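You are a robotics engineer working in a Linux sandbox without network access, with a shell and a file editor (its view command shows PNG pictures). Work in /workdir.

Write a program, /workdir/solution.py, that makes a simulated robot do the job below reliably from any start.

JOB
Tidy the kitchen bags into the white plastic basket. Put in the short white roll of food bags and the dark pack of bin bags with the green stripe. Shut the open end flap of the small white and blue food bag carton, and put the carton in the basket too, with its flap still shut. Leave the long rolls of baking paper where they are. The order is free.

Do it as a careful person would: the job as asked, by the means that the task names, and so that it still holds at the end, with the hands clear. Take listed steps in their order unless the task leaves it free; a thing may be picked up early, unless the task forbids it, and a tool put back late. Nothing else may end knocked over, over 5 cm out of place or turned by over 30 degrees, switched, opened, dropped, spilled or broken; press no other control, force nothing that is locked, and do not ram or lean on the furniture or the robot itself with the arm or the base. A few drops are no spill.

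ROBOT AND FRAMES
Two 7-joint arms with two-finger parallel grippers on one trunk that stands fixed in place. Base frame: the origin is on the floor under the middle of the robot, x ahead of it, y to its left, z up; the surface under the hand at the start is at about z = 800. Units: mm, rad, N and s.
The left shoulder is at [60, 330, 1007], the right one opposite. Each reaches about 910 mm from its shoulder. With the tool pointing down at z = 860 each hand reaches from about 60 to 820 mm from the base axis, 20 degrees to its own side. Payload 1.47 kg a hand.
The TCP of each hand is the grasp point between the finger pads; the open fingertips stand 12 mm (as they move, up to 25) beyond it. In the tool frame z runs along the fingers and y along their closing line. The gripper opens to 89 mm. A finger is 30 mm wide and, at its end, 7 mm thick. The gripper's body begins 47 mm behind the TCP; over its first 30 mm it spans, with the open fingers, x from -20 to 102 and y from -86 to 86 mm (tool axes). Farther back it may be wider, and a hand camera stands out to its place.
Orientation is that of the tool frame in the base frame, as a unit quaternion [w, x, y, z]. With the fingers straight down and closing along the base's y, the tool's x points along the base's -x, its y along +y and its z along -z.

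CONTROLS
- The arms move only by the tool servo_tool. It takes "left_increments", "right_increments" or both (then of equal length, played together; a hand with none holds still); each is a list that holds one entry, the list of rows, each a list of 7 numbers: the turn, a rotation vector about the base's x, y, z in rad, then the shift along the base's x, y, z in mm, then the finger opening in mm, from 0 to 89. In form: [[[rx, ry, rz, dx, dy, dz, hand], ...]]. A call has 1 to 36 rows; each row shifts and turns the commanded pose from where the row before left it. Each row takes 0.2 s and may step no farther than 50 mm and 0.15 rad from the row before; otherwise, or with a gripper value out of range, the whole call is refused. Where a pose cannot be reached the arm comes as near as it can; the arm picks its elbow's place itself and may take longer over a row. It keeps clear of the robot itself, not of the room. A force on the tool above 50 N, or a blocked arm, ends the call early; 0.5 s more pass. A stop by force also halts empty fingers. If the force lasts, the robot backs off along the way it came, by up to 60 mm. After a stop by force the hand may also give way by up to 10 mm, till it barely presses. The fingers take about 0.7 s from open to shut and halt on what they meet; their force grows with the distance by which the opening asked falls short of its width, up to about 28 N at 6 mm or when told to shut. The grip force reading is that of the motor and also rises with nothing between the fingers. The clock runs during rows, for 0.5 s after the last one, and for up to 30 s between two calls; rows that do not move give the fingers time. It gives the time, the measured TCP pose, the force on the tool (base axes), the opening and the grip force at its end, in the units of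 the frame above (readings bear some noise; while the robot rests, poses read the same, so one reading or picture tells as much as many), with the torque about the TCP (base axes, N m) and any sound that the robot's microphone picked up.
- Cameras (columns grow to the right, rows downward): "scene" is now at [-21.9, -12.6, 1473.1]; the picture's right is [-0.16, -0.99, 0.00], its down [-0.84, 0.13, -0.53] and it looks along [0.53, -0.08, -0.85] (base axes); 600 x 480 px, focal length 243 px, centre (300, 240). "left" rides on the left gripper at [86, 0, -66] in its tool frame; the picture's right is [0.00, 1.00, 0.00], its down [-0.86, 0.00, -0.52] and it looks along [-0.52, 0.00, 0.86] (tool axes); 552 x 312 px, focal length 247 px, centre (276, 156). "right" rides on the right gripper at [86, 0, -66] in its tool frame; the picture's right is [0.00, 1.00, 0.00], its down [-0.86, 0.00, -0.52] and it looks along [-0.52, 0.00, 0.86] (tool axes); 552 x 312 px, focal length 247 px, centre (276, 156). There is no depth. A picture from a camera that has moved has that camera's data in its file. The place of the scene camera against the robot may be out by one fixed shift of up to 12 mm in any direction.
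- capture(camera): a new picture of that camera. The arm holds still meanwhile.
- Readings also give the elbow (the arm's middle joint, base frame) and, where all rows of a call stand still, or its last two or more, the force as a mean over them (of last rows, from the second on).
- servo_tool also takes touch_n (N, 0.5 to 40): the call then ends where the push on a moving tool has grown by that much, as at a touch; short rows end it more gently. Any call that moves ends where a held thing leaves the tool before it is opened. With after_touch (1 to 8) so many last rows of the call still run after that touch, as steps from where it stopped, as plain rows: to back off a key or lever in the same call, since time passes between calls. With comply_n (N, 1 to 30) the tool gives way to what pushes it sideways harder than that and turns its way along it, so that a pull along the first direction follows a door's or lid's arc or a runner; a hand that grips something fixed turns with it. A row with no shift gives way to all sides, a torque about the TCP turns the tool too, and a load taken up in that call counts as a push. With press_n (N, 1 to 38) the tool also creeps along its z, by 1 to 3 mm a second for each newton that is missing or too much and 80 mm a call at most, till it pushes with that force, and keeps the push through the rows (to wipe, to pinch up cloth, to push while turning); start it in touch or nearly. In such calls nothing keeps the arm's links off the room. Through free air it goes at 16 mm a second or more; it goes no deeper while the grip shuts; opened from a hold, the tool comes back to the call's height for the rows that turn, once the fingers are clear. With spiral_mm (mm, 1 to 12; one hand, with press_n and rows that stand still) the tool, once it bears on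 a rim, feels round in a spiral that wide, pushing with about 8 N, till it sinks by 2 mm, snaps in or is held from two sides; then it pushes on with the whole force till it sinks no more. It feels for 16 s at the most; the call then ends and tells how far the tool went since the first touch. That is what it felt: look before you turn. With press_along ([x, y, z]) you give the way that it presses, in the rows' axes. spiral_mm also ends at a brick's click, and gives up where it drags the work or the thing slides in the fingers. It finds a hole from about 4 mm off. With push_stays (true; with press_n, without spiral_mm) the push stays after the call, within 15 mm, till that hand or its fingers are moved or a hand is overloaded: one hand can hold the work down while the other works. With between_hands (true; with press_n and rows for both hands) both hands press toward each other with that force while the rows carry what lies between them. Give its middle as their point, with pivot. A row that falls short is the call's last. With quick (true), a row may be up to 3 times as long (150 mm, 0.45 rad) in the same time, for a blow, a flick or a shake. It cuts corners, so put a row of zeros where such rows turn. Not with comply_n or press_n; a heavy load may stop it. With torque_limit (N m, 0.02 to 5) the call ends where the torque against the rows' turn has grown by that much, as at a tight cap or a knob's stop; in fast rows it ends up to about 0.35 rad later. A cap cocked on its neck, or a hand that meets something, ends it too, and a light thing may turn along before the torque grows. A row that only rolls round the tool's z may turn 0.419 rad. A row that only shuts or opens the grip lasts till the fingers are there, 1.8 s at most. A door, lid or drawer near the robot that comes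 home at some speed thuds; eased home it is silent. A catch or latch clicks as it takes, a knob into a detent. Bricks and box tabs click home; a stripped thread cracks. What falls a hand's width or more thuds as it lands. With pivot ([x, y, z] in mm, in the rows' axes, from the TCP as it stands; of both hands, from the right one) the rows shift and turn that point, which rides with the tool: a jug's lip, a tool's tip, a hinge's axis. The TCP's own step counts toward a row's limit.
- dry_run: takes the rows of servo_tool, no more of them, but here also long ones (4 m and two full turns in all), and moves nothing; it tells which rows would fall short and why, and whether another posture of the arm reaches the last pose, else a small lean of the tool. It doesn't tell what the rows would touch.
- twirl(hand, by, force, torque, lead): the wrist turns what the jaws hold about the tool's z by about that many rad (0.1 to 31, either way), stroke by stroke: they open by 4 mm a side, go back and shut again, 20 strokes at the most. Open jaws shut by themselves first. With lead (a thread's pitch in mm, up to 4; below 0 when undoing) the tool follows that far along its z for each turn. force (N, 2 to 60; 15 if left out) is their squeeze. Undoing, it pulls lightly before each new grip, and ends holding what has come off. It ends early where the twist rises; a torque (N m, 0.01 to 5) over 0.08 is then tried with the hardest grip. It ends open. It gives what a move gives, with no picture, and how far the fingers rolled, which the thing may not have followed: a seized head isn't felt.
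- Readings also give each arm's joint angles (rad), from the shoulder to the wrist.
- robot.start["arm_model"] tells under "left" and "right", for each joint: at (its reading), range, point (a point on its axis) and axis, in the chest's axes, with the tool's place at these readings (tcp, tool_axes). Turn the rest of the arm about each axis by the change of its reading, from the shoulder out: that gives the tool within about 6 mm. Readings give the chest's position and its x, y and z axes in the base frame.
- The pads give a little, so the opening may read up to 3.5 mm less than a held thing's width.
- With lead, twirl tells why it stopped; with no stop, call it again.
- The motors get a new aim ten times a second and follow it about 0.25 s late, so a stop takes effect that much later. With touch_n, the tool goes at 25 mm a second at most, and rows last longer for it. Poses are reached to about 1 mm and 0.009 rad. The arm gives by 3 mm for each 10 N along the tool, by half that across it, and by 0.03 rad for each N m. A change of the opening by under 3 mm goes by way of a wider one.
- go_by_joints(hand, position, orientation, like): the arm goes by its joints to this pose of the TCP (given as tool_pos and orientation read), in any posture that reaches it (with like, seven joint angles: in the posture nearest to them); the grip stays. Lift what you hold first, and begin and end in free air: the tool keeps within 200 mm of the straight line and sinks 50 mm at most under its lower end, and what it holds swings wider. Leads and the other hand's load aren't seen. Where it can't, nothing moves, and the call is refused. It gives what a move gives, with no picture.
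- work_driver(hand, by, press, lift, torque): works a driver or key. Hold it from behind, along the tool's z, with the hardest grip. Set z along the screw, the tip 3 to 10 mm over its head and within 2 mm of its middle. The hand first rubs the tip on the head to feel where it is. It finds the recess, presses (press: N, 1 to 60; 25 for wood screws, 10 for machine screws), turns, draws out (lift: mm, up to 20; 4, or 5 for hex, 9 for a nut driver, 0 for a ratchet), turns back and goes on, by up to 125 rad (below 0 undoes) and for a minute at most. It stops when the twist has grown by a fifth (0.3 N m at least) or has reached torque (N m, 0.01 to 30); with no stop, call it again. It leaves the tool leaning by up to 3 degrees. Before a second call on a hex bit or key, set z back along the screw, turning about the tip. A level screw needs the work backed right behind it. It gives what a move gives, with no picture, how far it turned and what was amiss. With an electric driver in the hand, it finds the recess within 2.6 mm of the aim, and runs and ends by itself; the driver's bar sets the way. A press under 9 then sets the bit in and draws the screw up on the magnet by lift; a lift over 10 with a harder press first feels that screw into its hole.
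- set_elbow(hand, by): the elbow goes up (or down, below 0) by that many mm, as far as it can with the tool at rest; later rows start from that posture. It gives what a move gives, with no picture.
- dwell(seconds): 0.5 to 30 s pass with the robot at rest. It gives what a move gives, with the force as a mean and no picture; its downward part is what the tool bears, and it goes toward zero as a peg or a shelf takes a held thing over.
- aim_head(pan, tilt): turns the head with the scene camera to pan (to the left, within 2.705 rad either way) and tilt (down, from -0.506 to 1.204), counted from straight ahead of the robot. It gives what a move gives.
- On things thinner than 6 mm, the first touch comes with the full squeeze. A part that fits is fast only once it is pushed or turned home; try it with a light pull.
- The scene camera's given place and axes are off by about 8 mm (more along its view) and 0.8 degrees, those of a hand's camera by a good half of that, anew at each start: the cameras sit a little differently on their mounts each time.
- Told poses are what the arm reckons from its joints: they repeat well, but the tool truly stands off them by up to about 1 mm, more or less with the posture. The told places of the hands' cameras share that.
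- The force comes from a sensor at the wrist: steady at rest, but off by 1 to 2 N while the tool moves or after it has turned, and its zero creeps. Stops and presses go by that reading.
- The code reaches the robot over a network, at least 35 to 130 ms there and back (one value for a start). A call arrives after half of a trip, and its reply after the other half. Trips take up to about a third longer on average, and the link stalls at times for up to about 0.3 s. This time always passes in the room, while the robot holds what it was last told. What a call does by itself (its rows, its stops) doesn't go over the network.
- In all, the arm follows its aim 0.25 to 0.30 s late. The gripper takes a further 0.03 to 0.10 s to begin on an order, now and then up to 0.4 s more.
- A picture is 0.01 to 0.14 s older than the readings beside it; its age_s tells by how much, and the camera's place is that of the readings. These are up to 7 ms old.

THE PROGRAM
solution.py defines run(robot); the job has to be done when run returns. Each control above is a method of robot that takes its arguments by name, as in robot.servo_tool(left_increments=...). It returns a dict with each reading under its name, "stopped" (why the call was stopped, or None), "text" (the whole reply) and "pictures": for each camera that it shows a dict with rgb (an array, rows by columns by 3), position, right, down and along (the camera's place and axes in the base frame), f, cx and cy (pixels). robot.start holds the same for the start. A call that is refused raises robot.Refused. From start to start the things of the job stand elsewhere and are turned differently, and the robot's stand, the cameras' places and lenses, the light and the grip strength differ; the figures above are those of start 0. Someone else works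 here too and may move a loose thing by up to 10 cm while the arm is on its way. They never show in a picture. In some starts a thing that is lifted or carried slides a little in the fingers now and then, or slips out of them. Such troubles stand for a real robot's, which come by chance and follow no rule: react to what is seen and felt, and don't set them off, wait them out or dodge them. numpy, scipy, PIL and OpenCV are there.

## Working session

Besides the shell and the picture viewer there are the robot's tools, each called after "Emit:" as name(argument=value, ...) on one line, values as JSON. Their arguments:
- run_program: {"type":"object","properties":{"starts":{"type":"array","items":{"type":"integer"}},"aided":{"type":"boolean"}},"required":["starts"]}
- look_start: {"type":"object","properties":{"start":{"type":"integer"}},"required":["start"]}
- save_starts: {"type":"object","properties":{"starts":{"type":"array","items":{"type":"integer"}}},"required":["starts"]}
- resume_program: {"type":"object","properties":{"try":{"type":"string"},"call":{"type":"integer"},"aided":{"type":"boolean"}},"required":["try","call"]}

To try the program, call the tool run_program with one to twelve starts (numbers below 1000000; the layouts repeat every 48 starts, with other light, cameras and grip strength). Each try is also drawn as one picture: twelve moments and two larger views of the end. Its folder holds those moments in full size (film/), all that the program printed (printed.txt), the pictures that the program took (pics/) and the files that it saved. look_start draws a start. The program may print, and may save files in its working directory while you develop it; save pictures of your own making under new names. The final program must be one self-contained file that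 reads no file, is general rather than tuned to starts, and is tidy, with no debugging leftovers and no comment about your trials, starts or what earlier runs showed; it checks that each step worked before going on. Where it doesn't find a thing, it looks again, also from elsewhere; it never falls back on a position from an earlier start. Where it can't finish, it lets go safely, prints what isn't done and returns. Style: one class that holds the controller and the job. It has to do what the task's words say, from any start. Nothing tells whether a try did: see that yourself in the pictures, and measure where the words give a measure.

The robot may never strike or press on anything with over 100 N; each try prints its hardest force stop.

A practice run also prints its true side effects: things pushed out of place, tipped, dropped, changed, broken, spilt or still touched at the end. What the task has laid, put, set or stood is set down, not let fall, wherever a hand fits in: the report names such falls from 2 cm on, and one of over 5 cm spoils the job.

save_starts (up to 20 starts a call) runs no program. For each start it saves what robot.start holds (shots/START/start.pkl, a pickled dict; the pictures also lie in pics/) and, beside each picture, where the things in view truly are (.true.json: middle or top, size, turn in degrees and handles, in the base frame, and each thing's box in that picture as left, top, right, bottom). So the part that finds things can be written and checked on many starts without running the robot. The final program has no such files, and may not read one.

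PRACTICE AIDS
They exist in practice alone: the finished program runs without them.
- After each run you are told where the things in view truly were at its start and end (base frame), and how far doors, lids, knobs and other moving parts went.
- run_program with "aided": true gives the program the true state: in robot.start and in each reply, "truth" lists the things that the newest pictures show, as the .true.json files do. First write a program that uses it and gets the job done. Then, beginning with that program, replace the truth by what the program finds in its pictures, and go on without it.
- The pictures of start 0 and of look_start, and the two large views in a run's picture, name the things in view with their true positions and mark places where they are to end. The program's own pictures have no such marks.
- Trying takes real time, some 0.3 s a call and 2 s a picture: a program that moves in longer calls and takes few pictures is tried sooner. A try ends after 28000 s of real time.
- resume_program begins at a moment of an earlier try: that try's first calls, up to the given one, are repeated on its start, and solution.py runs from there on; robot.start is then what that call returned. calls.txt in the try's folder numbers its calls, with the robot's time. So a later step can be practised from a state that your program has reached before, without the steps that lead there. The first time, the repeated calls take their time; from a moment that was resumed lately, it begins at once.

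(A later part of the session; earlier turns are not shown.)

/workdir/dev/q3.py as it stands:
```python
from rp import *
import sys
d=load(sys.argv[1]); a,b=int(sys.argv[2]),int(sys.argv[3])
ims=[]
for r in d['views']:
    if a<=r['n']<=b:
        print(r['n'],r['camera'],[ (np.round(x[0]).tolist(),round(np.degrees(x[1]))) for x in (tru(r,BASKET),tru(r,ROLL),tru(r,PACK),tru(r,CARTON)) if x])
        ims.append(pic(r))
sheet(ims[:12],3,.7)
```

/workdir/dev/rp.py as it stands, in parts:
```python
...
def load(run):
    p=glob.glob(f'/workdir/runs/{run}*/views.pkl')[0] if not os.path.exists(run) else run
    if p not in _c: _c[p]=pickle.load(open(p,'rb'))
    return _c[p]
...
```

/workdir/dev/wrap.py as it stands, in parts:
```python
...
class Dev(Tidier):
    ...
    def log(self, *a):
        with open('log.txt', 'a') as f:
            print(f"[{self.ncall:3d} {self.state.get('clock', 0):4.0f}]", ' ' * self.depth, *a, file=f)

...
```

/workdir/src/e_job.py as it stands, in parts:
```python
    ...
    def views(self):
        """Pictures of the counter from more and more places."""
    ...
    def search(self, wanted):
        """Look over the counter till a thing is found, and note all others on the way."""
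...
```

```bash
cd /workdir; cat src/d_plan.py
```

```text
    # ---------------------------------------------------------------- planning

    @staticmethod
    def distance_to(thing, points):
        """The distance of points from the upright block that a thing takes up, flap included; below 0 inside."""
        local = (points - thing.pose[:3, 3]) @ thing.pose[:3, :3]
        flap = 0 if thing.hinge is None else 26
        out = np.stack([np.abs(local[..., 0] - flap) - flap, np.abs(local[..., 1]), local[..., 2]], -1) - thing.size / 2
        return np.linalg.norm(np.maximum(out, 0), axis=-1) + np.minimum(out.max(-1), 0)

    def room(self, points, but=()):
        """The least distance of a set of points (or of each set) from the known things and the arms' columns."""
        distances = [self.distance_to(thing, points) for name, thing in self.things.items() if name not in but]
        for hand in HANDS:
            distances.append(np.linalg.norm((points - self.shoulder(hand))[..., :2], axis=-1) - 80)
        return np.min(distances, axis=(0, -1))

    @staticmethod
    def shut(thing):
        """A thing as it is once its flap is shut."""
        return Record(**{**vars(thing), "hinge": None})

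    def body_points(self, thing):
        """Points over a thing's surface, in its own frame."""
        half = thing.size / 2
        if thing.name in ROUND:
            section = [level(k * np.pi / 4)[:2] * half[1] for k in range(8)]
        else:
            section = grid((-1, 0, 1), (-1, 0, 1)) * half[1:]
        points = np.array([[x, *yz] for x in np.linspace(-half[0], half[0], 7) for yz in section])
        if thing.hinge is None:
            return points
        return np.vstack([points, self.flap_points(thing, (0.5, 1), (-0.5, 0.5))])

    def raised(self, hand, pose, load=None):
        """A pose at carrying height over a given one, leaning outward as far as the reach calls for."""
        points = self.hand_points(60) if load is None else np.vstack([self.hand_points(60), load])
        outward = level(heading(pose[:3, 3] - self.shoulder(hand)))
        for lean in np.radians((0, 6, 12, 18, 25, 32, -8, -16)):
            over = frame(pose[:3, 3], pose[:3, 2], pose[:3, 0])
            over[:3, :3] = turn(np.cross(outward, Z), lean)[:3, :3] @ pose[:3, :3]
            over[2, 3] += max(CARRY_HEIGHT - apply(over, points)[:, 2].min(), 0)
            if self.stretch(hand, over) < 630 and self.follows(hand, [pose, over]):
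                return over
        return None

    def floor(self):
        """The frame of the basket's floor."""
        pose = self.things[BASKET].pose
        return pose @ shift(z=BASKET_FLOOR - pose[2, 3])

    def slot_costs(self, hand, thing, offset):
        """Costs and tool poses for laying a held thing in each slot, for each way to turn and tilt it."""
        body, tool = self.body_points(self.shut(thing)), np.linalg.inv(offset)
        fingers = self.hand_points(thing.size[1] + 8)
        fingers = apply(tool, np.vstack([fingers, fingers[fingers[:, 2] > -75] - Z * 25]))
        rolls = (0, 8, -8, 15, -15, 22, -22) + ((30, -30, 37, -37) if thing.name in ROUND else ())
        costs, poses = [], []
        for flip, roll in product((0, np.pi), rolls):
            lie = turn(Z, flip) @ turn(X, np.radians(roll))
            lie[2, 3] = -apply(lie, body)[:, 2].min()
            heights = apply(lie, fingers)[:, 2]
            cost = (roll / (28 if thing.name in ROUND else 16)) ** 2 + shortfall(heights.min(), 0, 8)
            for points, from_walls, from_contents, most in ((body, 11, 12, 25), (fingers[heights < SIZE[BASKET][2] + 10], 15, 8, 10)):
                points = apply(SLOTS @ lie, points)
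                walls = self.room_in_basket(points)
                cost += shortfall(walls, from_walls, 5) + 1e3 * (walls < 2)
                cost += np.minimum(shortfall(self.room_from_contents(points), from_contents, 7), most)
            poses.append(self.floor() @ SLOTS @ lie @ tool)
            costs.append(cost + self.strain(hand, shift(z=40) @ poses[-1]))
        return np.array(costs), np.array(poses)

    def later_costs(self, name):
        """For each slot that a thing may take, the least cost of then laying in the things still to come."""
        later = [other for other in ITEMS if other != name and other not in self.contents]
        halves = {each: np.abs(SLOTS[:, :2, :2]) @ SIZE[each][:2] / 2 for each in ITEMS}
        apart = np.abs(SLOTS[:, None, :2, 3] - SLOTS[:, :2, 3])

        def crowding(a, b):
            return np.minimum(shortfall((apart - halves[a][:, None] - halves[b]).max(-1), 24, 8), 20)

        costs = []
        for other in later:
            thing = self.make_thing(other, 0, 0, 0)
            offsets = [np.linalg.inv(shift(z=32 - thing.size[2] / 2) @ turn(Y, np.pi + pitch)) for pitch in (0, 0.25, 0.5)]
            alone = np.min([self.slot_costs(self.basket_hand(), thing, offset)[0] for offset in offsets], axis=(0, 1))
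            costs.append(np.minimum(alone, 40) + crowding(name, other))
        if len(later) == 2:
            return (costs[0][:, :, None] + costs[1][:, None] + crowding(*later)).min((1, 2))
        return costs[0].min(1) if later else 0.0

    def places_in_basket(self, hand, thing, offset, later_costs):
        """Costs and tool poses for setting a held thing down in the basket, cheapest first."""
        costs, poses = self.slot_costs(hand, thing, offset)
        costs = (costs + later_costs - np.min(later_costs)).ravel()
        order = np.argsort(costs)[:np.sum(costs < 1e3)]
        return costs[order], poses.reshape(-1, 4, 4)[order]

    def room_from_contents(self, points):
        """The least distance of each set of points from the things in the basket, in the frame of its floor."""
        if self.floor_room is None:
            return np.inf
        column, row = (np.clip((points[..., k] + half) / 2, 0, half).astype(int) for k, half in enumerate(FLOOR_MAP))
        return np.maximum(self.floor_room[row, column], points[..., 2] - SIZE[PACK][2]).min(-1)

    @staticmethod
    def room_in_basket(points):
        """The least distance of each set of points from the basket's walls and rim, in the frame of its floor."""
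        height = points[..., 2:] / (BASKET_RIM - BASKET_FLOOR)
        inside = BASKET_INSIDE[0] + np.minimum(height, 1) * (BASKET_INSIDE[1] - BASKET_INSIDE[0]) - np.abs(points[..., :2])
        inside = np.minimum(inside.min(-1), (inside.sum(-1) - 14) / np.sqrt(2))     # its corners are rounded
        return np.maximum(inside, points[..., 2] + BASKET_FLOOR - BASKET_RIM).min(-1)

    def first_way_down(self, hand, thing, offset, costs, poses):
        """The cheapest of the sorted poses that the arm can come down to: cost, pose, and the pose over it."""
        load = apply(offset, self.body_points(thing))
        failed = []
        for cost, pose in zip(costs, poses):
            if sum(np.abs(pose[:3, :3] - other[:3, :3]).max() < 0.01 for other in failed) > 2:
                continue
            over = self.raised(hand, shift(z=40) @ pose, load) if self.follows(hand, [pose]) else None
            if over is not None:
                return cost, pose, over
            failed.append(pose)
            if len(failed) > 40:
                break
        return np.inf, None, None

    def grips(self, hand, thing):
        """The grips across a lying thing that leave room for the hand, cheapest first."""
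        found = []
        width = thing.size[1]
        shut = self.hand_points(width)
        rolls = (0, 10, -10, 20, -20) if thing.name in ROUND else (0,)
        alongs = (0, 15, -15, 35, -35) + ((55, -55) if thing.name == CARTON else ())
        for opening in (min(width + 36, 89), width + 18):
            fingers = self.hand_points(opening)
            both = np.vstack([fingers, shut])
            for flip, pitch, roll in product((0, np.pi), (0, 10, -10, 20, -20, 30, -30, 40, -40, 50), rolls):
                rolled = thing.pose @ turn(X, np.radians(roll))
                lean = turn(Z, flip) @ turn(Y, np.pi + np.radians(pitch))
                low = apply(rolled @ lean, both)[:, 2].min() - (thing.pose[2, 3] - thing.size[2] / 2)
                rise = ((14 if thing.name == CARTON else 5) - low) / rolled[2, 2]
                if -apply(lean, shut)[:, 2].min() - rise < (8 if thing.name in ROUND else -8):
                    continue
                for along in alongs:
                    relative = shift(along * np.cos(flip), 0, rise) @ lean
                    pose = rolled @ relative
                    room = self.room(apply(pose, np.vstack([fingers, fingers - Z * 30])))
                    cost = ((pitch / 30) ** 2 + (roll / 20) ** 2 + (along / 28) ** 2 + shortfall(room, 18, 8)
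                            + 0.5 * (pose[2, 0] < -0.1) + 0.7 * (flip != 0 and thing.hinge is not None)
                            + self.strain(hand, shift(z=40) @ pose))
                    if room > 3 and cost < 1e3:
                        found.append(Record(hand=hand, cost=cost, opening=opening, roll=np.radians(roll), pose=pose,
                                            offset=np.linalg.inv(relative), kind=(pitch, along)))
        return sorted(found, key=lambda grip: grip.cost)

    def workable(self, grip):
        poses = [grip.pose, grip.pose @ shift(z=-55), shift(z=40) @ grip.pose]
        return self.follows(grip.hand, poses) and self.raised(grip.hand, poses[2]) is not None

    def choose_grip(self, thing):
        """The best grip that can take a thing to the basket; else the best to bring it nearer; else None."""
        options = []
        for hand in HANDS:
            failed = [grip.kind for grip in self.failed_grips
                      if grip.hand == hand and np.linalg.norm(gap(grip.pose, thing.pose)[1]) < 90]
            grips = [grip for grip in self.grips(hand, thing) if grip.kind not in failed]
            nearer = next((grip for grip in grips[:40] if self.workable(grip)), None)
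            if nearer is None:
                continue
            detour = 40 if thing.name in self.brought_nearer else 10
            options.append((nearer.cost + detour + 6 * len(failed), len(options), False, nearer))
            if hand != self.basket_hand():
                continue
            later_costs, tried = self.later_costs(thing.name), set()
            for grip in grips:
                cost = grip.cost + 6 * len(failed)
                if grip.cost > 6 or cost + 0.7 > min(options)[0] or len(tried) > 11:
                    break
                if grip.kind not in tried and self.workable(grip):
                    tried.add(grip.kind)
                    ways = self.places_in_basket(hand, thing, grip.offset, later_costs)
                    cost += self.first_way_down(hand, self.shut(thing), grip.offset, *ways)[0]
                    if thing.hinge is not None:
                        cost += min(way[0] for way in self.flap_ways(thing, grip.offset))
                    options.append((cost, len(options), True, grip))
        if not options:
            return None
        _, _, direct, grip = min(options)
        grip.direct = direct
        return grip

    def basket_hand(self):
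        basket = self.things[BASKET].pose[:3, 3]
        return min(HANDS, key=lambda hand: np.linalg.norm(basket - self.shoulder(hand)))

    def middle_of_work(self):
        """The middle of the places where things lay, so surely a point over the counter."""
        return np.mean([pose[:3, 3] for pose in self.first_poses.values()], axis=0) * [1, 1, 0]

    def work_spots(self, reach):
        """Points round the middle of the work, and their costs."""
        steps = grid(np.arange(-reach, reach + 1, 30), np.arange(-reach, reach + 1, 30), (0,))
        steps = steps[np.linalg.norm(steps, axis=1) <= reach]
        return self.middle_of_work() + steps, (np.linalg.norm(steps, axis=1) / 110) ** 2

    def places_on_counter(self, hand, thing, offset):
        """Costs and tool poses for setting a held thing down within easy reach of the basket's hand."""
        spots, spot_costs = self.work_spots(210)
        distance = np.linalg.norm((spots - self.shoulder(self.basket_hand()))[:, :2], axis=1)
        spot_costs += shortfall(-distance, -600, 40) + shortfall(distance, 330, 40)
        tool = np.linalg.inv(offset)
        points = np.vstack([self.body_points(thing), apply(tool, self.open_hand)[::2]])
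        costs, poses = [], []
        for yaw in np.arange(12) * np.pi / 6:
            lie = np.repeat((shift(z=COUNTER + thing.size[2] / 2) @ turn(Z, yaw))[None], len(spots), 0)
            lie[:, :3, 3] += spots
            room = self.room(apply(lie, points), but=[thing.name])
            costs.append(spot_costs + shortfall(room, 70, 25) + 1e3 * (room < 15) + self.strain(hand, lie @ tool))
            poses.append(lie @ tool)
        costs, poses = np.concatenate(costs), np.vstack(poses)
        order = np.argsort(costs)[:np.sum(costs < 1e3)]
        return costs[order], poses[order]

    def touches(self, thing):
        """Ways to set the fingertips on a thing, astride it if it is round: cost, pose, opening, and which way is up."""
        if thing.name in ROUND:
            opening, height = 0.85 * thing.size[1], 0.26 * thing.size[2]
            turns = product((0, 15, -15, 28, -28, 40, -40), (0, 180))
        else:
            opening, height = 30.0, thing.size[2] / 2
            turns = product((0,), range(0, 360, 20))
        for (roll, yaw), pitch in product(np.radians(list(turns)), np.radians((0, 12, 25, 33, 40, 46, 52))):
            top = thing.pose @ turn(X, roll) @ shift(z=height) @ turn(Z, yaw)
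            pose = top @ turn(Y, np.pi + pitch) @ shift(15 * (pitch > 0), 0, -self.finger_tip(opening))
            yield pitch + 2 * abs(roll), pose, opening, top[:3, 2]

    def choose_draw(self, thing):
        """A way to draw a thing that cannot be gripped into the open, with the fingertips on top of it; or None."""
        body, middle = apply(thing.pose, self.body_points(thing)), thing.pose[:3, 3] * [1, 1, 0]
        shares = np.linspace(0, 1, 7)[:, None, None]
        ways = []
        for angle, length in product(np.radians(np.arange(0, 360, 15)), (80, 120, 160, 200)):
            way = length * level(heading(thing.pose[:, 0]) + angle)
            room = self.room(body + way * shares, but=[thing.name])
            left = min(np.linalg.norm((middle + way - self.shoulder(hand))[:2]) for hand in HANDS)
            cost = (shortfall(room.min(), min(room[0], 45), 12) + shortfall(room[-1], 60, 25) + shortfall(-left, -650, 40)
                    + (np.linalg.norm(middle + way - self.middle_of_work()) / 250) ** 2 + length / 400
                    + (thing.name in ROUND) * 10 * np.sin(angle) ** 2)
            ways.append((cost, len(ways), way))
        options = []
        for touch_cost, pose, opening, up in self.touches(thing):
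            points = apply(pose, self.hand_points(opening))
            for way_cost, _, way in sorted(ways)[:8]:
                room = self.room(np.vstack([points + way * shares, [points + 30 * up]]), but=[thing.name]).min()
                for hand in HANDS:
                    cost = touch_cost + way_cost + shortfall(room, 18, 8) + 1e3 * (room < 2) + self.strain(hand, pose)
                    options.append((cost, len(options), Record(hand=hand, pose=pose, opening=opening, up=up, way=way)))
        for cost, _, draw in sorted(options)[:200]:
            poses = [shift(*25 * draw.up) @ draw.pose, draw.pose, shift(*draw.way) @ draw.pose]
            if cost < 1e3 and self.follows(draw.hand, poses):
                return draw
        return None

    def way_out(self, thing):
        """The shortest level shift that takes a thing out from under the basket's rim."""
        basket, body = self.things[BASKET], apply(thing.pose, self.body_points(thing))
        ways = [length * level(heading(basket.pose[:, 0]) + k * np.pi / 4) for length in range(0, 61, 12) for k in range(8)]
        return next((way for way in ways if self.distance_to(basket, body + way).min() > 8), ways[0])

    def flap_stroke(self, carton, pose, lean, twist):
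        """Poses for shut fingertips that fold the flap of a carton at a pose: from beside it, over it, down and home."""
        out, hinge = pose[:3, 0], pose[:3, :3] @ carton.hinge
        fold = pose[:3, 3] + (out * carton.size[0] + hinge * (np.abs(carton.hinge) @ carton.size)) / 2
        inset, high = (-5, 72) if carton.flap > 120 else (27, 50)
        tips = [fold + out * a + hinge * b for a, b in ((95, high), (inset, high), (inset, 28), (29, 18), (29, -34), (-16, -34))]
        axis = -out * np.cos(lean) - hinge * np.sin(lean)
        return [frame(tip, axis, -hinge) @ turn(Z, twist) @ shift(z=-self.finger_tip(0)) for tip in tips]

    def flap_ways(self, carton, offset):
        """The ways for the free hand to meet a held carton's flap: cost, lean, twist, how far it reaches below."""
        holding, pushing = apply(np.linalg.inv(offset), self.hand_points(carton.size[1])), self.hand_points(0)
        for lean, twist in product(np.radians((45, 25, 0)), np.radians((0, 90, -90, 180))):
            swept = np.vstack(apply(np.array(self.flap_stroke(carton, np.eye(4), lean, twist)), pushing))
            apart = cdist(swept, holding).min()
            cost = shortfall(apart, 30, 10) + 1e3 * (apart < 12) + 0.2 * abs(twist) + 2 * (0.8 - lean)
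            yield cost, lean, twist, -swept[:, 2].min()

    def choose_flap_stroke(self, holder, carton, offset):
        """Where to hold the carton, and the lean and twist of the other hand that shuts its flap."""
        pusher = OTHER[holder]
        spots, spot_costs = self.work_spots(180)
        spot_costs += shortfall(self.distance_to(self.things[BASKET], spots + COUNTER * Z), 110, 60)
        tool = np.linalg.inv(offset)
        options = []
        for way_cost, lean, twist, below in self.flap_ways(carton, offset):
            stroke = self.flap_stroke(carton, np.eye(4), lean, twist)
            height = max(CARRY_HEIGHT + carton.size[2] / 2, BASKET_RIM + 20 + below)
            for yaw in np.arange(18) * np.pi / 9:
                at = np.repeat((shift(z=height) @ turn(Z, yaw))[None], len(spots), 0)
                at[:, :3, 3] += spots
                toward = self.shoulder(pusher) - spots
                cost = (spot_costs + (wrap(np.arctan2(toward[:, 1], toward[:, 0]) - yaw) / 0.7) ** 2
                        + self.strain(holder, at @ tool) + self.strain(pusher, at @ stroke[-1]) + way_cost)
                options += [(cost[k], len(options) + n, at[k], lean, twist) for n, k in enumerate(np.argsort(cost)[:3])]
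        for cost, _, at, lean, twist in sorted(options)[:150]:
            holding = self.last_posture(holder, [at @ tool])
            pushing = self.last_posture(pusher, self.flap_stroke(carton, at, lean, twist))
            if cost < 1e3 and holding is not None and pushing is not None:
                if cdist(self.arm_points(holder, holding)[:-3], self.arm_points(pusher, pushing)[:-3]).min() > 160:
                    return at @ tool, lean, twist
        raise RuntimeError("no way to reach the flap")

    def view_cost(self, hand, thing, poses):
        """A cost for hand poses by how much of a thing the hand's camera misses, and how far and aslant it sees it."""
        points = apply(thing.pose, np.vstack([corners(thing.size + [50, 30, 0]), self.body_points(thing)[::-3] * 1.1]))
        lens = self.lens[hand]
        rays = apply(np.linalg.inv(poses @ lens.pose), points)
        across, down = (rays[..., k] / np.maximum(rays[..., 2], 1) for k in (0, 1))
        missed = (np.abs(across) > 1.05) | (np.abs(down) > 0.58) | ((down > 0.15) & (np.abs(across) > 0.3))
        sight = thing.pose[:3, 3] - (poses @ lens.pose)[:, :3, 3]
        distance = np.linalg.norm(sight, axis=1)
        return 8 * missed.mean(1) + distance / 250 + 4 * (1 + sight[:, 2] / distance) + self.strain(hand, poses)

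    def first_reachable(self, hand, poses, costs):
        points = self.open_hand
        for k in np.argsort(costs)[:60]:
            if costs[k] < 1e3 and self.room(apply(poses[k], points)) > 25 and self.follows(hand, [poses[k]]):
                return poses[k]
        raise RuntimeError("no pose to look from")

    def view_from_above(self, hand, thing, elsewhere=False):
        """A hand pose on the way from the shoulder to a thing that shows all of it; if asked, not the present one."""
        sight = (thing.pose[:3, 3] - self.shoulder(hand)) * [1, 1, 0]
        distance, outward = np.linalg.norm(sight), unit(sight)
        heights = (1060, 1120, 1180) if thing.name == BASKET else (1000, 1050, 1100)
        poses = np.array([
            frame(self.shoulder(hand) * [1, 1, 0] + outward * max(distance - back, 250) + Z * height,
                  outward * np.sin(lean) - Z * np.cos(lean), outward) @ turn(Z, twist)
            for back, height, lean, twist in product((0, 50, 100, 150, 200, 260), heights, np.radians((0, 15, 30, 42)),
                                                     np.radians(np.arange(-150, 151, 30)))])
        moves = np.linalg.norm(((poses - self.tool(hand)) @ self.lens[hand].pose)[:, :3, 3], axis=1)
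        return self.first_reachable(hand, poses, self.view_cost(hand, thing, poses) + elsewhere * shortfall(moves, 100, 30))

    def view_into_basket(self, hand):
        """The pose from which the basket's floor was first seen, moved along with the basket; else any that shows it."""
        basket = self.things[BASKET]
        if self.basket_view is not None and self.follows(hand, [basket.pose @ self.basket_view]):
            return basket.pose @ self.basket_view
        return self.view_from_above(hand, basket)

    def view_before_grip(self, grip, thing):
        """A pose a little back from a grip that shows the thing between the open fingers."""
        outward = level(heading(grip.pose[:3, 3] - self.shoulder(grip.hand)))
        poses, costs = [], []
        for aside, back, lean in product((-25, 0, 25, 50), (120, 160, 200), (0, 0.15, 0.3, 0.45)):
            pose = grip.pose.copy()
            pose[:3, :3] = turn(np.cross(outward, Z), lean)[:3, :3] @ pose[:3, :3]
            pose = pose @ shift(aside, 0, -back)
            pose[2, 3] += max(CARRY_HEIGHT - 10 - apply(pose, self.open_hand)[:, 2].min(), 0)
            poses.append(pose)
            costs.append(lean + abs(aside) / 200 + 1e3 * (not self.follows(grip.hand, [grip.pose, pose])))
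        poses = np.array(poses)
        return self.first_reachable(grip.hand, poses, costs + self.view_cost(grip.hand, thing, poses))
```

```bash
cd /workdir; awk '$1>=282 && $1<=290' runs/031_start48/calls.log | cut -c1-200; grep -n "286\|287" runs/031_start48/calls.txt | head -5 | cut -c1-400; cat dev/wrap.py | head -150
```

```text
282 476.4 capture right    
283 478.6 servo_tool   right pos [501.2, 93.8, 892.1] w 88.8 gf 0.0 F [1.2, -0.7, 0.8] T [0.06, 0.13, 0.05] q [0.78, 0.55, -0.02, 1.51, 0.01, 1.08, -2.35]  
284 478.6 capture right    
285 481.6 servo_tool  {'touch_n': 6} right pos [499.4, 92.7, 833.8] w 88.8 gf 0.0 F [0.3, 0.2, 0.1] T [-0.03, 0.03, 0.01] q [0.77, 0.61, -0.0, 1.58, 0.0, 0.95, -2.34]  
286 483.7 servo_tool   right pos [499.4, 92.6, 834.2] w 61.2 gf 1.3 F [0.3, 0.0, -0.4] T [0.01, 0.06, 0.01] q [0.77, 0.61, -0.0, 1.58, 0.0, 0.95, -2.34] stopped in row 1 (right hand): the held thing l
287 484.7 servo_tool   right pos [499.6, 92.7, 834.8] w 58.4 gf 22.1 F [0.0, 0.3, 0.6] T [-0.05, 0.0, 0.0] q [0.77, 0.61, -0.0, 1.58, 0.0, 0.95, -2.34]  crack
288 484.7 capture right    
289 486.8 servo_tool   right pos [499.6, 92.4, 986.1] w 58.0 gf 22.7 F [0.2, 0.3, -0.1] T [-0.03, 0.0, 0.0] q [0.74, 0.48, 0.03, 1.34, -0.01, 1.32, -2.33]  
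290 491.5 go_by_joints   right pos [512.9, 93.6, 986.3] w 58.0 gf 20.5 F [-0.8, 1.4, 0.3] T [-0.14, -0.08, -0.07] q [0.76, 0.53, -0.01, 1.27, 0.01, 1.34, 1.09]  
286:286 483.7 s servo_tool
287:287 484.7 s servo_tool


# ======================================================================= DEV ONLY
import pickle, time, traceback, copy
TRUE = {'food bag roll': ROLL, 'roll of bin bags': PACK, 'food bag carton': CARTON, 'white basket': BASKET,
        'unwrapped baking paper roll': PAPER}


def fmt(t):
    return f"{t.name.split()[-1]} ({t.pose[0,3]:.0f},{t.pose[1,3]:.0f}) y{np.degrees(heading(t.pose[:,0])):.0f} sc {t.score:.2f} seen {getattr(t,'seen',-1):.2f} z{t.zoom:.2f}" + (f" h{None if t.hinge is None else t.hinge.astype(int).tolist()}{t.flap}{' SIDE' * bool(t.size[1]<t.size[2])}" if t.name == CARTON else '')


class Dev(Tidier):
    def __init__(self, robot):
        self.ncall = 0
        self.saved = []
        self.truth = {}
        self.depth = 0
        super().__init__(robot)
        self.note_truth(robot.start)

    def note_truth(self, reply):
        for t in reply.get('truth') or []:
            self.truth[TRUE.get(t['name'], t['name'])] = t

    def log(self, *a):
        with open('log.txt', 'a') as f:
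            print(f"[{self.ncall:3d} {self.state.get('clock', 0):4.0f}]", ' ' * self.depth, *a, file=f)

    def attempt(self, step, *a):
        try:
            step(*a)
        except (RuntimeError, self.robot.Refused) as e:
            self.log('SETBACK', str(e)[:150])
            print('Setback', self.ncall, str(e)[:80])
            return False
        return True

    def call(self, control, **kw):
        self.ncall += 1
        try:
            reply = super().call(control, **kw)
        except self.robot.Refused as e:
            self.log('REFUSED', control, e)
            raise
        finally:
            s = self.state
            hands = [h for h in HANDS if kw.get('hand') == h or h + '_increments' in kw]
            with open('calls.log', 'a') as f:
                f.write(f"{self.ncall} {s.get('clock')} {control} {kw.get('camera', '')} { {k: v for k, v in kw.items() if k in ('touch_n', 'press_n')} or ''} " + ' '.join(
                    f"{h} pos {s[h + '_tool_pos']} w {s[h + '_grip_width']} gf {s[h + '_gripper_force']} F {s[h + '_contact_force']} T {s[h + '_wrist_torque']} q {np.round(s[h + '_joint angles'], 2).tolist()}" for h in hands)
                    + f" {s.get('stopped') or ''} {s.get('heard') or ''}\n")
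                s.pop('heard', None)
        if reply.get('stopped') and not (self.held and 'as was asked' in reply['stopped']):
            self.log('stopped', control, reply['stopped'][:90].replace('the force on the tool changed by as much as was asked', 'TOUCH'), [np.round(self.state[h + '_contact_force'], 1).tolist() for h in HANDS])
        if reply.get('heard'):
            self.log('heard', reply['heard'])
        if control == 'capture':
            self.note_truth(reply)
            self.saved.append(dict(n=self.ncall, camera=kw['camera'], picture=reply['pictures'][kw['camera']], truth=reply.get('truth'),
                                   state={k: v for k, v in self.state.items() if k not in ('pictures', 'truth')},
                                   held=self.held and copy.deepcopy(Record(**{k: v for k, v in vars(self.held).items() if k != 'view'})), things=copy.deepcopy(self.things), contents=copy.deepcopy(self.contents)))
        return reply

    def err(self, t):
        q = self.truth.get(t.name)
        if not q:
            return ''
        c = np.array(q.get('centre') or q.get('top'))
        period = 360 if t.hinge is not None else 180
        return f" | err {np.round(t.pose[:2,3]-c[:2]).tolist()} dyaw {wrap(np.degrees(heading(t.pose[:,0]))-q['yaw'], period):.1f}"

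    def search(self, name):
        old = set(self.things)
        super().search(name)
        for t in self.things.values():
            if t.name not in old:
                self.log('  found', fmt(t), self.err(t))

    def lies_below(self, hand, thing):
        r = super().lies_below(hand, thing)
        if not r:
            self.log('  NOT BELOW', self.err(thing))
        return r

    def check_hold(self):
        r = super().check_hold()
        N = self.held.offset @ np.linalg.inv(self.held.gripped)
        self.log('  hold %.0f %.0f %.0f' % (np.degrees(np.arctan2(N[0, 2], N[0, 0])), N[0, 3], N[2, 3]))
        return r

    def check_arrival(self, name, laid=None):
        n = len(self.floor_looks)
        super().check_arrival(name, laid)
        L = self.floor_looks
        self.log('  arrival', name, bool(laid), name in self.contents, 'share %.2f' % (4 * self.changes(L[-1], L[-2]).sum() / SIZE[name][0] / SIZE[name][1]) if len(L) > n else '')

    def set_down(self, pose, over):
        b = self.things.get(BASKET)
        L = np.linalg.inv(self.floor()) @ pose @ self.held.offset if b else np.eye(4)
        r = super().set_down(pose, over)
        self.log('  set_down at', L[:2, 3].round().tolist(), 'x' if abs(L[0, 0]) < .5 else 'l', 'tilt %.0f' % np.degrees(np.arccos(min(L[2, 2], 1))), 'height', r if r is None else round(r, 1))
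        return r

    def look_closely(self, hand, name, *a, **k):
        t, v = super().look_closely(hand, name, *a, **k)
        self.log('  close', hand, fmt(t), self.err(t))
        return t, v

    def choose_grip(self, thing):
        t0 = time.process_time()
        g = super().choose_grip(thing)
        self.log('  grip', None if g is None else f"{g.hand} cost {g.cost:.1f} kind {g.kind} roll {np.degrees(g.roll):.0f} open {g.opening} direct {g.direct}", f"cpu {time.process_time()-t0:.1f}")
        return g


def traced(name):
    def method(self, *a, **k):
        self.log(name, *[x if isinstance(x, (str, int, float, list)) else '' for x in a])
        self.depth += 1
        try:
            return getattr(Tidier, name)(self, *a, **k)
        finally:
            self.depth -= 1
    return method


for _name in TRACE if 'TRACE' in globals() else ('tidy', 'pick_up', 'take', 'draw_nearer', 'shut_flap', 'put_on_counter', 'put_in_basket', 'give_up_hold', 'lay_flat'):
    if hasattr(Tidier, _name) and _name not in Dev.__dict__:
        setattr(Dev, _name, traced(_name))


RESUME = '/workdir/runs/024_start5'


def run(robot):
    if robot.start['clock'] > 0:
        now = robot.start
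        robot.start = pickle.load(open(RESUME + '/views.pkl', 'rb'))['start']
        job = Dev(robot)
        job.state.update(now)
        job.opening = {h: round(job.width(h)) for h in HANDS}
    else:
        job = Dev(robot)
    t0 = time.process_time()
    try:
        job.run()
    except BaseException:
        print(traceback.format_exc())
    job.log('END cpu', round(time.process_time() - t0))
```

```bash
cd /workdir/dev; python3 q3.py 031_start48 276 290 2>&1 | cut -c1-220 | tail -20
```

```text
278 right [([599.0, -350.0, 804.0], 157), ([509.0, -309.0, 825.0], -114), ([610.0, -410.0, 830.0], 157), ([495.0, 94.0, 826.0], -2)]
280 right [([599.0, -350.0, 804.0], 157), ([509.0, -309.0, 825.0], -114), ([610.0, -410.0, 830.0], 157), ([495.0, 94.0, 826.0], -2)]
282 right [([599.0, -350.0, 804.0], 157), ([509.0, -309.0, 825.0], -114), ([610.0, -410.0, 830.0], 157), ([495.0, 94.0, 826.0], -2)]
284 right [([599.0, -350.0, 804.0], 157), ([509.0, -309.0, 825.0], -114), ([610.0, -410.0, 830.0], 157), ([495.0, 94.0, 826.0], -2)]
288 right [([599.0, -350.0, 804.0], 157), ([509.0, -309.0, 825.0], -114), ([610.0, -410.0, 830.0], 157), ([494.0, 92.0, 826.0], -2)]
```

```bash
cd /workdir; cat > dev/g1.py <<'E'
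import re,glob,sys
rows=[]
for d in sorted(glob.glob('/workdir/runs/0[23][0-9]_start*')):
    if d.split('/')[-1][:3] < '029': continue
    try: log=open(d+'/log.txt').read().splitlines(); calls={int(l.split()[0]):l for l in open(d+'/calls.log')}
    except Exception: continue
    cur=None
    for i,l in enumerate(log):
        if 'tidy ' in l: cur=l.split('tidy ')[1].strip()
        if l.strip().endswith('take') and cur=='carton':
            n=int(l[1:4])
            out=[]
            for k in range(n+2,n+7):
                m=re.search(r' w ([\d.]+) gf ([\d.]+)',calls.get(k,''))
                if m: out.append(f"{m[1]}/{m[2]}"+('!' if 'left' in calls[k].split(']')[-1] or 'held thing' in calls[k] else ''))
            nxt=next((x for x in log[i+1:] if 'SETBACK' in x or 'tidy' in x or 'END' in x),'')
            print(d.split('/')[-1],n,' '.join(out),'SLIP@'+nxt[1:4] if 'slipped' in nxt else '')
E
python3 dev/g1.py
```

```text
029_start11 52 63.2/11.2 63.2/9.2 63.2/8.9 0.0/22.9 
029_start13 56 63.2/7.5 63.2/7.3 63.2/7.9 
029_start13 75 63.2/7.2 63.2/7.5 63.2/7.1 0.0/20.1 
029_start14 70 62.7/9.5 62.7/9.0 59.9/0.1 SLIP@ 76
029_start14 90 63.3/8.5 63.3/8.6 63.3/8.0 0.0/22.9 
029_start15 49 63.2/7.7 63.2/7.7 63.2/7.1 63.2/7.3 
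029_start16 68 63.2/8.9 63.2/9.0 63.2/9.3 
029_start16 88 63.2/8.7 63.2/8.7 63.2/8.7 0.0/22.7 
029_start17 63 63.3/8.9 63.3/8.9 63.3/8.7 
029_start17 82 63.3/8.8 63.3/8.7 63.3/8.5 0.0/19.3 
029_start19 51 62.7/9.7 62.7/9.6 62.7/10.1 0.0/19.0 
029_start21 55 63.1/5.7 63.1/5.6 63.1/5.4 
029_start21 75 63.6/7.3 63.6/7.2 63.6/7.2 0.0/19.8 
029_start22 58 63.2/4.7 63.2/5.0 63.2/5.6 63.2/5.4 
029_start23 203 63.7/5.9 63.7/5.4 63.7/5.2 SLIP@212
029_start23 228 63.2/5.5 63.2/5.5 63.2/5.9 0.0/22.7 
029_start25 59 63.2/8.2 63.2/8.8 63.2/8.5 63.2/8.7 
029_start26 55 63.3/6.0 63.3/6.2 63.3/5.9 
029_start26 75 63.3/5.6 63.3/5.5 63.3/5.8 0.0/16.8 
030_start29 55 63.2/6.7 63.2/6.6 SLIP@ 62
030_start29 79 63.2/7.0 63.2/7.6 63.2/7.2 0.0/19.4 SLIP@ 95
030_start29 108 63.2/7.6 63.2/7.1 63.2/7.7 63.2/7.2 
030_start30 57 63.1/10.4 63.1/10.6 63.1/9.9 
030_start30 77 62.7/10.5 62.7/10.7 62.7/10.3 62.7/10.3 
030_start31 55 63.2/7.5 63.2/8.7 63.2/8.0 
030_start31 76 63.2/7.6 63.2/7.7 63.2/7.2 63.2/7.4 
030_start32 53 63.2/8.4 60.5/0.1 88.8/0.1 SLIP@ 58
030_start32 72 63.2/8.4 63.2/8.8 63.2/8.7 0.0/19.9 
030_start34 80 63.2/6.1 63.2/5.8 63.2/6.6 63.2/6.5 
030_start35 57 63.1/7.5 63.1/6.8 63.1/7.2 63.1/7.0 
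030_start38 57 63.2/5.4 63.2/5.3 63.2/5.4 0.0/22.4 
030_start39 52 63.4/7.7 63.4/7.3 63.4/7.6 0.0/22.8 
030_start42 86 63.4/6.6 63.4/5.9 63.4/6.2 0.0/18.8 
030_start43 73 63.6/5.3 63.6/6.1 63.6/5.3 
030_start43 94 63.3/5.5 63.3/5.3 63.3/4.9 0.0/22.7 
030_start45 52 63.1/8.2 63.1/8.3 63.1/7.8 
030_start45 68 63.1/7.2 63.1/7.8 63.1/7.1 63.1/7.4 
030_start46 90 63.3/5.8 63.3/6.0 63.3/5.6 
030_start46 113 63.6/6.0 63.6/6.2 63.6/4.6 63.6/5.8 
031_start45 50 62.7/9.3 62.7/9.2 62.7/8.5 0.0/22.3 
031_start46 52 63.6/5.0 63.6/5.4 63.6/5.0 
031_start46 79 63.3/5.5 63.3/5.3 63.3/5.4 63.3/5.4 
031_start48 53 63.2/7.8 60.4/0.0 88.8/0.1 SLIP@ 58
031_start48 74 63.2/7.9 63.2/8.3 63.2/7.8 
031_start48 95 63.2/8.2 63.2/8.1 60.4/0.0 SLIP@101
031_start48 116 62.8/9.4 60.4/0.0 88.8/0.0 SLIP@121
031_start48 136 62.8/9.2 60.4/0.1 88.8/0.0 SLIP@141
031_start48 156 63.2/8.4 60.0/0.0 88.8/0.1 SLIP@161
031_start48 196 62.8/9.9 60.4/0.1 88.8/0.0 SLIP@201
031_start48 216 63.2/7.7 63.2/7.7 63.2/7.9 0.0/19.8 SLIP@238
031_start48 254 63.2/8.3 62.8/8.6 62.8/7.7 0.0/18.5 SLIP@263
031_start48 284 61.2/1.3! 58.4/22.1 58.0/22.7 58.0/20.5 
031_start48 318 60.8/0.1 58.0/20.0 58.0/20.3 58.0/20.2 
031_start48 356 60.8/0.0 57.6/22.5 57.2/22.2 57.2/21.7 
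031_start49 73 63.2/6.9 63.2/7.2 63.2/7.7 
031_start49 93 63.2/6.6 63.2/7.2 63.2/7.3 0.0/19.6 
031_start50 50 63.3/7.2 63.3/7.0 60.5/0.1 SLIP@ 56
031_start50 70 63.3/6.5 63.3/7.3 63.3/6.1 0.0/15.3 
031_start51 62 63.2/6.6 63.2/7.5 63.2/7.3 0.0/20.4 
031_start52 78 63.2/7.0 63.2/7.7 63.2/7.7 63.2/7.6 
031_start52 113 62.8/8.7 62.8/9.1 62.8/8.7 0.0/22.1 
031_start53 89 63.1/9.8 63.1/9.4 63.1/8.9 0.0/22.7 
031_start54 64 63.7/7.0 63.7/7.3 63.7/6.8 
031_start54 84 63.3/6.9 63.3/7.2 63.3/7.3 0.0/22.5 
031_start55 78 63.2/8.9 63.2/8.8 SLIP@ 85
031_start55 99 63.2/8.8 62.9/8.4 60.3/0.0 SLIP@105
031_start55 119 63.2/11.3 63.2/11.0 60.1/0.1 SLIP@125
031_start55 144 62.9/10.8 62.9/11.0 62.9/9.7 0.0/20.8 
031_start58 55 63.2/8.8 63.2/9.1 63.2/8.8 0.0/13.4 
031_start60 68 63.5/7.1 63.1/7.0 63.1/7.0 63.1/7.8 
```

```bash
cd /workdir; awk '($1>=54 && $1<=58)||($1>=97&&$1<=101)||($1>=233&&$1<=238)||($1>=256&&$1<=263)' runs/031_start48/calls.log | grep -v capture | sed 's/ q \[[^]]*\]//' | cut -c1-260; awk '$1==286' runs/031_start48/calls.log | cut -c150-600
```

```text
54 106.0 servo_tool  {'touch_n': 6} left pos [802.3, 226.9, 840.1] w 88.8 gf 0.1 F [0.0, 0.2, -0.1] T [-0.03, -0.01, -0.01]  
55 108.2 servo_tool   left pos [803.4, 226.8, 840.1] w 63.2 gf 7.8 F [-0.8, 0.3, 1.6] T [-0.06, -0.05, -0.02]  
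58 112.2 dwell     
58 112.2 servo_tool   left pos [802.7, 226.9, 987.8] w 60.4 gf 0.0 F [0.0, 0.2, 0.2] T [-0.02, 0.0, -0.01]  
97 178.1 servo_tool   right pos [514.7, 62.0, 835.7] w 63.2 gf 8.2 F [0.0, 0.1, 0.1] T [-0.03, -0.01, 0.0]  
99 180.1 servo_tool   right pos [514.4, 61.4, 986.0] w 63.2 gf 8.1 F [0.0, -0.2, -0.1] T [0.01, -0.01, 0.0]  
101 186.6 dwell     thud
101 186.6 go_by_joints   right pos [513.1, 92.5, 985.8] w 60.4 gf 0.0 F [-1.0, 1.1, 0.4] T [-0.1, -0.1, -0.07]  
233 400.3 servo_tool   left pos [318.7, 164.0, 1059.4] w 0.0 gf 20.3 F [0.1, 0.5, -0.2] T [-0.06, -0.01, -0.06]  
234 404.9 go_by_joints   left pos [173.5, 574.7, 1200.4] w 0.0 gf 19.8 F [5.4, 0.5, 0.3] T [-0.1, 0.84, -0.09]  
235 406.3 servo_tool   left pos [173.5, 574.7, 1200.4] w 88.8 gf 0.2 F [5.2, 0.5, 0.3] T [-0.1, 0.81, -0.09]  
238 412.4 dwell     thud
238 412.4 go_by_joints   right pos [513.5, 65.2, 991.2] w 60.4 gf 0.0 F [0.8, -0.9, -0.2] T [0.06, 0.08, 0.04]  
256 438.0 servo_tool   right pos [523.2, 79.1, 835.6] w 63.2 gf 8.3 F [-0.1, 0.1, 0.4] T [-0.02, -0.04, 0.02]  
258 439.9 servo_tool   right pos [522.9, 78.6, 984.5] w 62.8 gf 8.6 F [0.3, 0.1, -0.9] T [0.02, 0.04, -0.01]  
259 441.9 go_by_joints   right pos [483.2, 93.6, 1076.6] w 62.8 gf 7.7 F [0.2, 0.3, -0.1] T [-0.02, 0.02, 0.0]  
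260 443.3 servo_tool   left pos [173.5, 574.7, 1200.4] w 0.0 gf 18.5 F [4.9, 0.1, 0.4] T [-0.04, 0.75, -0.08]  
263 448.1 dwell     thud
263 448.1 go_by_joints   left pos [371.6, 295.8, 990.6] w 0.0 gf 18.4 F [5.0, -0.6, 0.0] T [-0.01, 0.02, 0.65]  
34] stopped in row 1 (right hand): the held thing left the tool; the commanded pose is now the measured one 
```

View /workdir/dev/v.png

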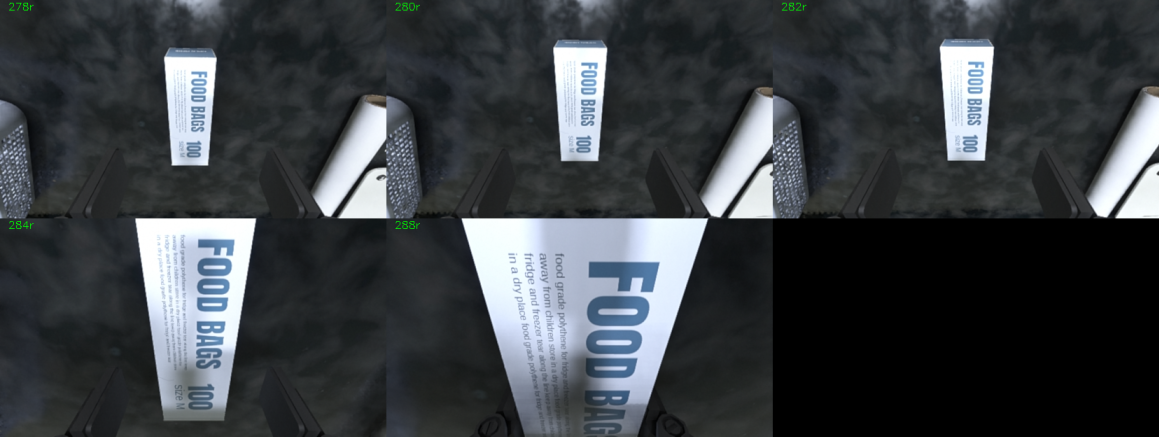

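```bash
cd /workdir; cat runs/031_start48/printed.txt | tail -12; ls runs/031_start48; python3 - <<'E'
import pickle
d=pickle.load(open('/workdir/runs/031_start48/views.pkl','rb'))
for v in d['views'] if 'views' in d else d[list(d)[1]]:
    for t in v['truth'] or []:
        if 'carton' in t['name'] and v['n']>=212 and v['n']<=320: print(v['n'], {k:t[k] for k in t if k not in('name','box','boxes')})
E
```

```text
Setback 58 the carton slipped from the fingers
Setback 101 the carton slipped from the fingers
Setback 121 the carton slipped from the fingers
Setback 141 the carton slipped from the fingers
Setback 161 the carton slipped from the fingers
Setback 201 the carton slipped from the fingers
Setback 238 the carton slipped from the fingers
Setback 263 the carton slipped from the fingers
calls.log
calls.txt
film
film.png
log.txt
pics
printed.txt
solution.py
views.pkl
214 {'centre': [410.0, 94.0, 825.0], 'handles': [[405.0, 96.0, 807.0]], 'moves': 'turns', 'axis': [0.35, 0.94, 0.0], 'pivot': [416.0, 92.0, 853.0], 'now': 13.2, 'shut_open': [0.0, 170.0]}
214 {'centre': [503.0, 60.0, 826.0], 'size': [184.0, 64.0, 53.0], 'yaw': 160.0, 'tilt': 0, 'foot_top_z': [800.0, 853.0]}
216 {'centre': [410.0, 94.0, 825.0], 'handles': [[405.0, 96.0, 807.0]], 'moves': 'turns', 'axis': [0.35, 0.94, 0.0], 'pivot': [416.0, 92.0, 853.0], 'now': 13.2, 'shut_open': [0.0, 170.0]}
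216 {'centre': [503.0, 60.0, 826.0], 'size': [184.0, 64.0, 53.0], 'yaw': 160.0, 'tilt': 0, 'foot_top_z': [800.0, 853.0]}
219 {'centre': [410.0, 94.0, 825.0], 'handles': [[405.0, 96.0, 807.0]], 'moves': 'turns', 'axis': [0.35, 0.94, 0.0], 'pivot': [416.0, 92.0, 853.0], 'now': 13.1, 'shut_open': [0.0, 170.0]}
219 {'centre': [503.0, 59.0, 827.0], 'size': [184.0, 64.0, 53.0], 'yaw': 160.0, 'tilt': 0, 'foot_top_z': [800.0, 853.0]}
223 {'centre': [423.0, 125.0, 974.0], 'handles': [[419.0, 127.0, 957.0]], 'moves': 'turns', 'axis': [0.34, 0.94, 0.0], 'pivot': [429.0, 123.0, 1002.0], 'now': 12.9, 'shut_open': [0.0, 170.0]}
223 {'centre': [517.0, 91.0, 976.0], 'size': [184.0, 64.0, 53.0], 'yaw': 160.0, 'tilt': 0, 'foot_top_z': [949.0, 1003.0]}
229 {'centre': [431.0, 123.0, 973.0], 'handles': [[431.0, 123.0, 955.0]], 'moves': 'turns', 'axis': [0.35, 0.94, 0.0], 'pivot': [431.0, 123.0, 1002.0], 'now': 0.0, 'shut_open': [0.0, 170.0]}
229 {'centre': [519.0, 90.0, 976.0], 'size': [184.0, 64.0, 53.0], 'yaw': 160.0, 'tilt': 0, 'foot_top_z': [949.0, 1003.0]}
236 {'centre': [433.0, 122.0, 973.0], 'handles': [[432.0, 122.0, 955.0]], 'moves': 'turns', 'axis': [0.35, 0.94, 0.0], 'pivot': [433.0, 122.0, 1002.0], 'now': 0.0, 'shut_open': [0.0, 170.0]}
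236 {'centre': [520.0, 90.0, 976.0], 'size': [184.0, 64.0, 53.0], 'yaw': 160.0, 'tilt': 0, 'foot_top_z': [949.0, 1003.0]}
242 {'centre': [572.0, -2.0, 824.0], 'handles': [[573.0, -3.0, 806.0]], 'moves': 'turns', 'axis': [-0.85, -0.52, 0.0], 'pivot': [572.0, -2.0, 853.0], 'now': 0.0, 'shut_open': [0.0, 170.0]}
242 {'centre': [524.0, 77.0, 826.0], 'size': [184.0, 64.0, 53.0], 'yaw': -59.0, 'tilt': 0, 'foot_top_z': [800.0, 853.0]}
245 {'centre': [572.0, -2.0, 824.0], 'handles': [[573.0, -3.0, 806.0]], 'moves': 'turns', 'axis': [-0.85, -0.52, 0.0], 'pivot': [572.0, -2.0, 853.0], 'now': 0.0, 'shut_open': [0.0, 170.0]}
245 {'centre': [524.0, 77.0, 826.0], 'size': [184.0, 64.0, 53.0], 'yaw': -59.0, 'tilt': 0, 'foot_top_z': [800.0, 853.0]}
246 {'centre': [572.0, -2.0, 824.0], 'handles': [[573.0, -3.0, 806.0]], 'moves': 'turns', 'axis': [-0.85, -0.52, 0.0], 'pivot': [572.0, -2.0, 853.0], 'now': 0.0, 'shut_open': [0.0, 170.0]}
246 {'centre': [524.0, 77.0, 826.0], 'size': [184.0, 64.0, 53.0], 'yaw': -59.0, 'tilt': 0, 'foot_top_z': [800.0, 853.0]}
247 {'centre': [572.0, -2.0, 824.0], 'handles': [[573.0, -3.0, 806.0]], 'moves': 'turns', 'axis': [-0.85, -0.52, 0.0], 'pivot': [572.0, -2.0, 853.0], 'now': 0.0, 'shut_open': [0.0, 170.0]}
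247 {'centre': [524.0, 77.0, 826.0], 'size': [184.0, 64.0, 53.0], 'yaw': -59.0, 'tilt': 0, 'foot_top_z': [800.0, 853.0]}
250 {'centre': [572.0, -2.0, 824.0], 'handles': [[573.0, -3.0, 806.0]], 'moves': 'turns', 'axis': [-0.85, -0.52, 0.0], 'pivot': [572.0, -2.0, 853.0], 'now': 0.0, 'shut_open': [0.0, 170.0]}
250 {'centre': [524.0, 77.0, 826.0], 'size': [184.0, 64.0, 53.0], 'yaw': -59.0, 'tilt': 0, 'foot_top_z': [800.0, 853.0]}
252 {'centre': [572.0, -2.0, 824.0], 'handles': [[573.0, -3.0, 806.0]], 'moves': 'turns', 'axis': [-0.85, -0.52, 0.0], 'pivot': [572.0, -2.0, 853.0], 'now': 0.0, 'shut_open': [0.0, 170.0]}
252 {'centre': [524.0, 77.0, 826.0], 'size': [184.0, 64.0, 53.0], 'yaw': -59.0, 'tilt': 0, 'foot_top_z': [800.0, 853.0]}
254 {'centre': [524.0, 77.0, 826.0], 'size': [184.0, 64.0, 53.0], 'yaw': -59.0, 'tilt': 0, 'foot_top_z': [800.0, 853.0]}
257 {'centre': [524.0, 77.0, 826.0], 'size': [184.0, 64.0, 53.0], 'yaw': -59.0, 'tilt': 0, 'foot_top_z': [800.0, 853.0]}
261 {'centre': [485.0, 93.0, 1067.0], 'size': [184.0, 64.0, 53.0], 'yaw': 0.0, 'tilt': 0, 'foot_top_z': [1040.0, 1094.0]}
269 {'centre': [495.0, 94.0, 826.0], 'size': [184.0, 64.0, 53.0], 'yaw': -2.0, 'tilt': 0, 'foot_top_z': [800.0, 853.0]}
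272 {'centre': [495.0, 94.0, 826.0], 'size': [184.0, 64.0, 53.0], 'yaw': -2.0, 'tilt': 0, 'foot_top_z': [800.0, 853.0]}
273 {'centre': [495.0, 94.0, 826.0], 'size': [184.0, 64.0, 53.0], 'yaw': -2.0, 'tilt': 0, 'foot_top_z': [800.0, 853.0]}
274 {'centre': [495.0, 94.0, 826.0], 'size': [184.0, 64.0, 53.0], 'yaw': -2.0, 'tilt': 0, 'foot_top_z': [800.0, 853.0]}
278 {'centre': [588.0, 91.0, 824.0], 'handles': [[589.0, 91.0, 806.0]], 'moves': 'turns', 'axis': [-0.03, -1.0, 0.0], 'pivot': [588.0, 91.0, 853.0], 'now': 0.0, 'shut_open': [0.0, 170.0]}
278 {'centre': [495.0, 94.0, 826.0], 'size': [184.0, 64.0, 53.0], 'yaw': -2.0, 'tilt': 0, 'foot_top_z': [800.0, 853.0]}
280 {'centre': [588.0, 91.0, 824.0], 'handles': [[589.0, 91.0, 806.0]], 'moves': 'turns', 'axis': [-0.03, -1.0, 0.0], 'pivot': [588.0, 91.0, 853.0], 'now': 0.0, 'shut_open': [0.0, 170.0]}
280 {'centre': [495.0, 94.0, 826.0], 'size': [184.0, 64.0, 53.0], 'yaw': -2.0, 'tilt': 0, 'foot_top_z': [800.0, 853.0]}
282 {'centre': [588.0, 91.0, 824.0], 'handles': [[589.0, 91.0, 806.0]], 'moves': 'turns', 'axis': [-0.03, -1.0, 0.0], 'pivot': [588.0, 91.0, 853.0], 'now': 0.0, 'shut_open': [0.0, 170.0]}
282 {'centre': [495.0, 94.0, 826.0], 'size': [184.0, 64.0, 53.0], 'yaw': -2.0, 'tilt': 0, 'foot_top_z': [800.0, 853.0]}
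284 {'centre': [588.0, 91.0, 824.0], 'handles': [[589.0, 91.0, 806.0]], 'moves': 'turns', 'axis': [-0.03, -1.0, 0.0], 'pivot': [588.0, 91.0, 853.0], 'now': 0.0, 'shut_open': [0.0, 170.0]}
284 {'centre': [495.0, 94.0, 826.0], 'size': [184.0, 64.0, 53.0], 'yaw': -2.0, 'tilt': 0, 'foot_top_z': [800.0, 853.0]}
288 {'centre': [494.0, 92.0, 826.0], 'size': [184.0, 64.0, 53.0], 'yaw': -2.0, 'tilt': 0, 'foot_top_z': [800.0, 853.0]}
292 {'centre': [518.0, 91.0, 978.0], 'size': [184.0, 64.0, 53.0], 'yaw': 160.0, 'tilt': 0, 'foot_top_z': [950.0, 1005.0]}
298 {'centre': [519.0, 90.0, 977.0], 'size': [184.0, 64.0, 53.0], 'yaw': 160.0, 'tilt': 0, 'foot_top_z': [950.0, 1004.0]}
305 {'centre': [520.0, 89.0, 977.0], 'size': [184.0, 64.0, 53.0], 'yaw': 160.0, 'tilt': 0, 'foot_top_z': [950.0, 1004.0]}
314 {'centre': [559.0, 136.0, 824.0], 'handles': [[560.0, 137.0, 806.0]], 'moves': 'turns', 'axis': [0.5, -0.87, 0.0], 'pivot': [559.0, 136.0, 853.0], 'now': 0.0, 'shut_open': [0.0, 170.0]}
314 {'centre': [478.0, 90.0, 826.0], 'size': [184.0, 64.0, 53.0], 'yaw': 30.0, 'tilt': 0, 'foot_top_z': [800.0, 853.0]}
316 {'centre': [559.0, 136.0, 824.0], 'handles': [[560.0, 137.0, 806.0]], 'moves': 'turns', 'axis': [0.5, -0.87, 0.0], 'pivot': [559.0, 136.0, 853.0], 'now': 0.0, 'shut_open': [0.0, 170.0]}
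316 {'centre': [478.0, 90.0, 826.0], 'size': [184.0, 64.0, 53.0], 'yaw': 30.0, 'tilt': 0, 'foot_top_z': [800.0, 853.0]}
318 {'centre': [559.0, 136.0, 824.0], 'handles': [[560.0, 137.0, 806.0]], 'moves': 'turns', 'axis': [0.5, -0.87, 0.0], 'pivot': [559.0, 136.0, 853.0], 'now': 0.0, 'shut_open': [0.0, 170.0]}
318 {'centre': [478.0, 90.0, 826.0], 'size': [184.0, 64.0, 53.0], 'yaw': 30.0, 'tilt': 0, 'foot_top_z': [800.0, 853.0]}
```

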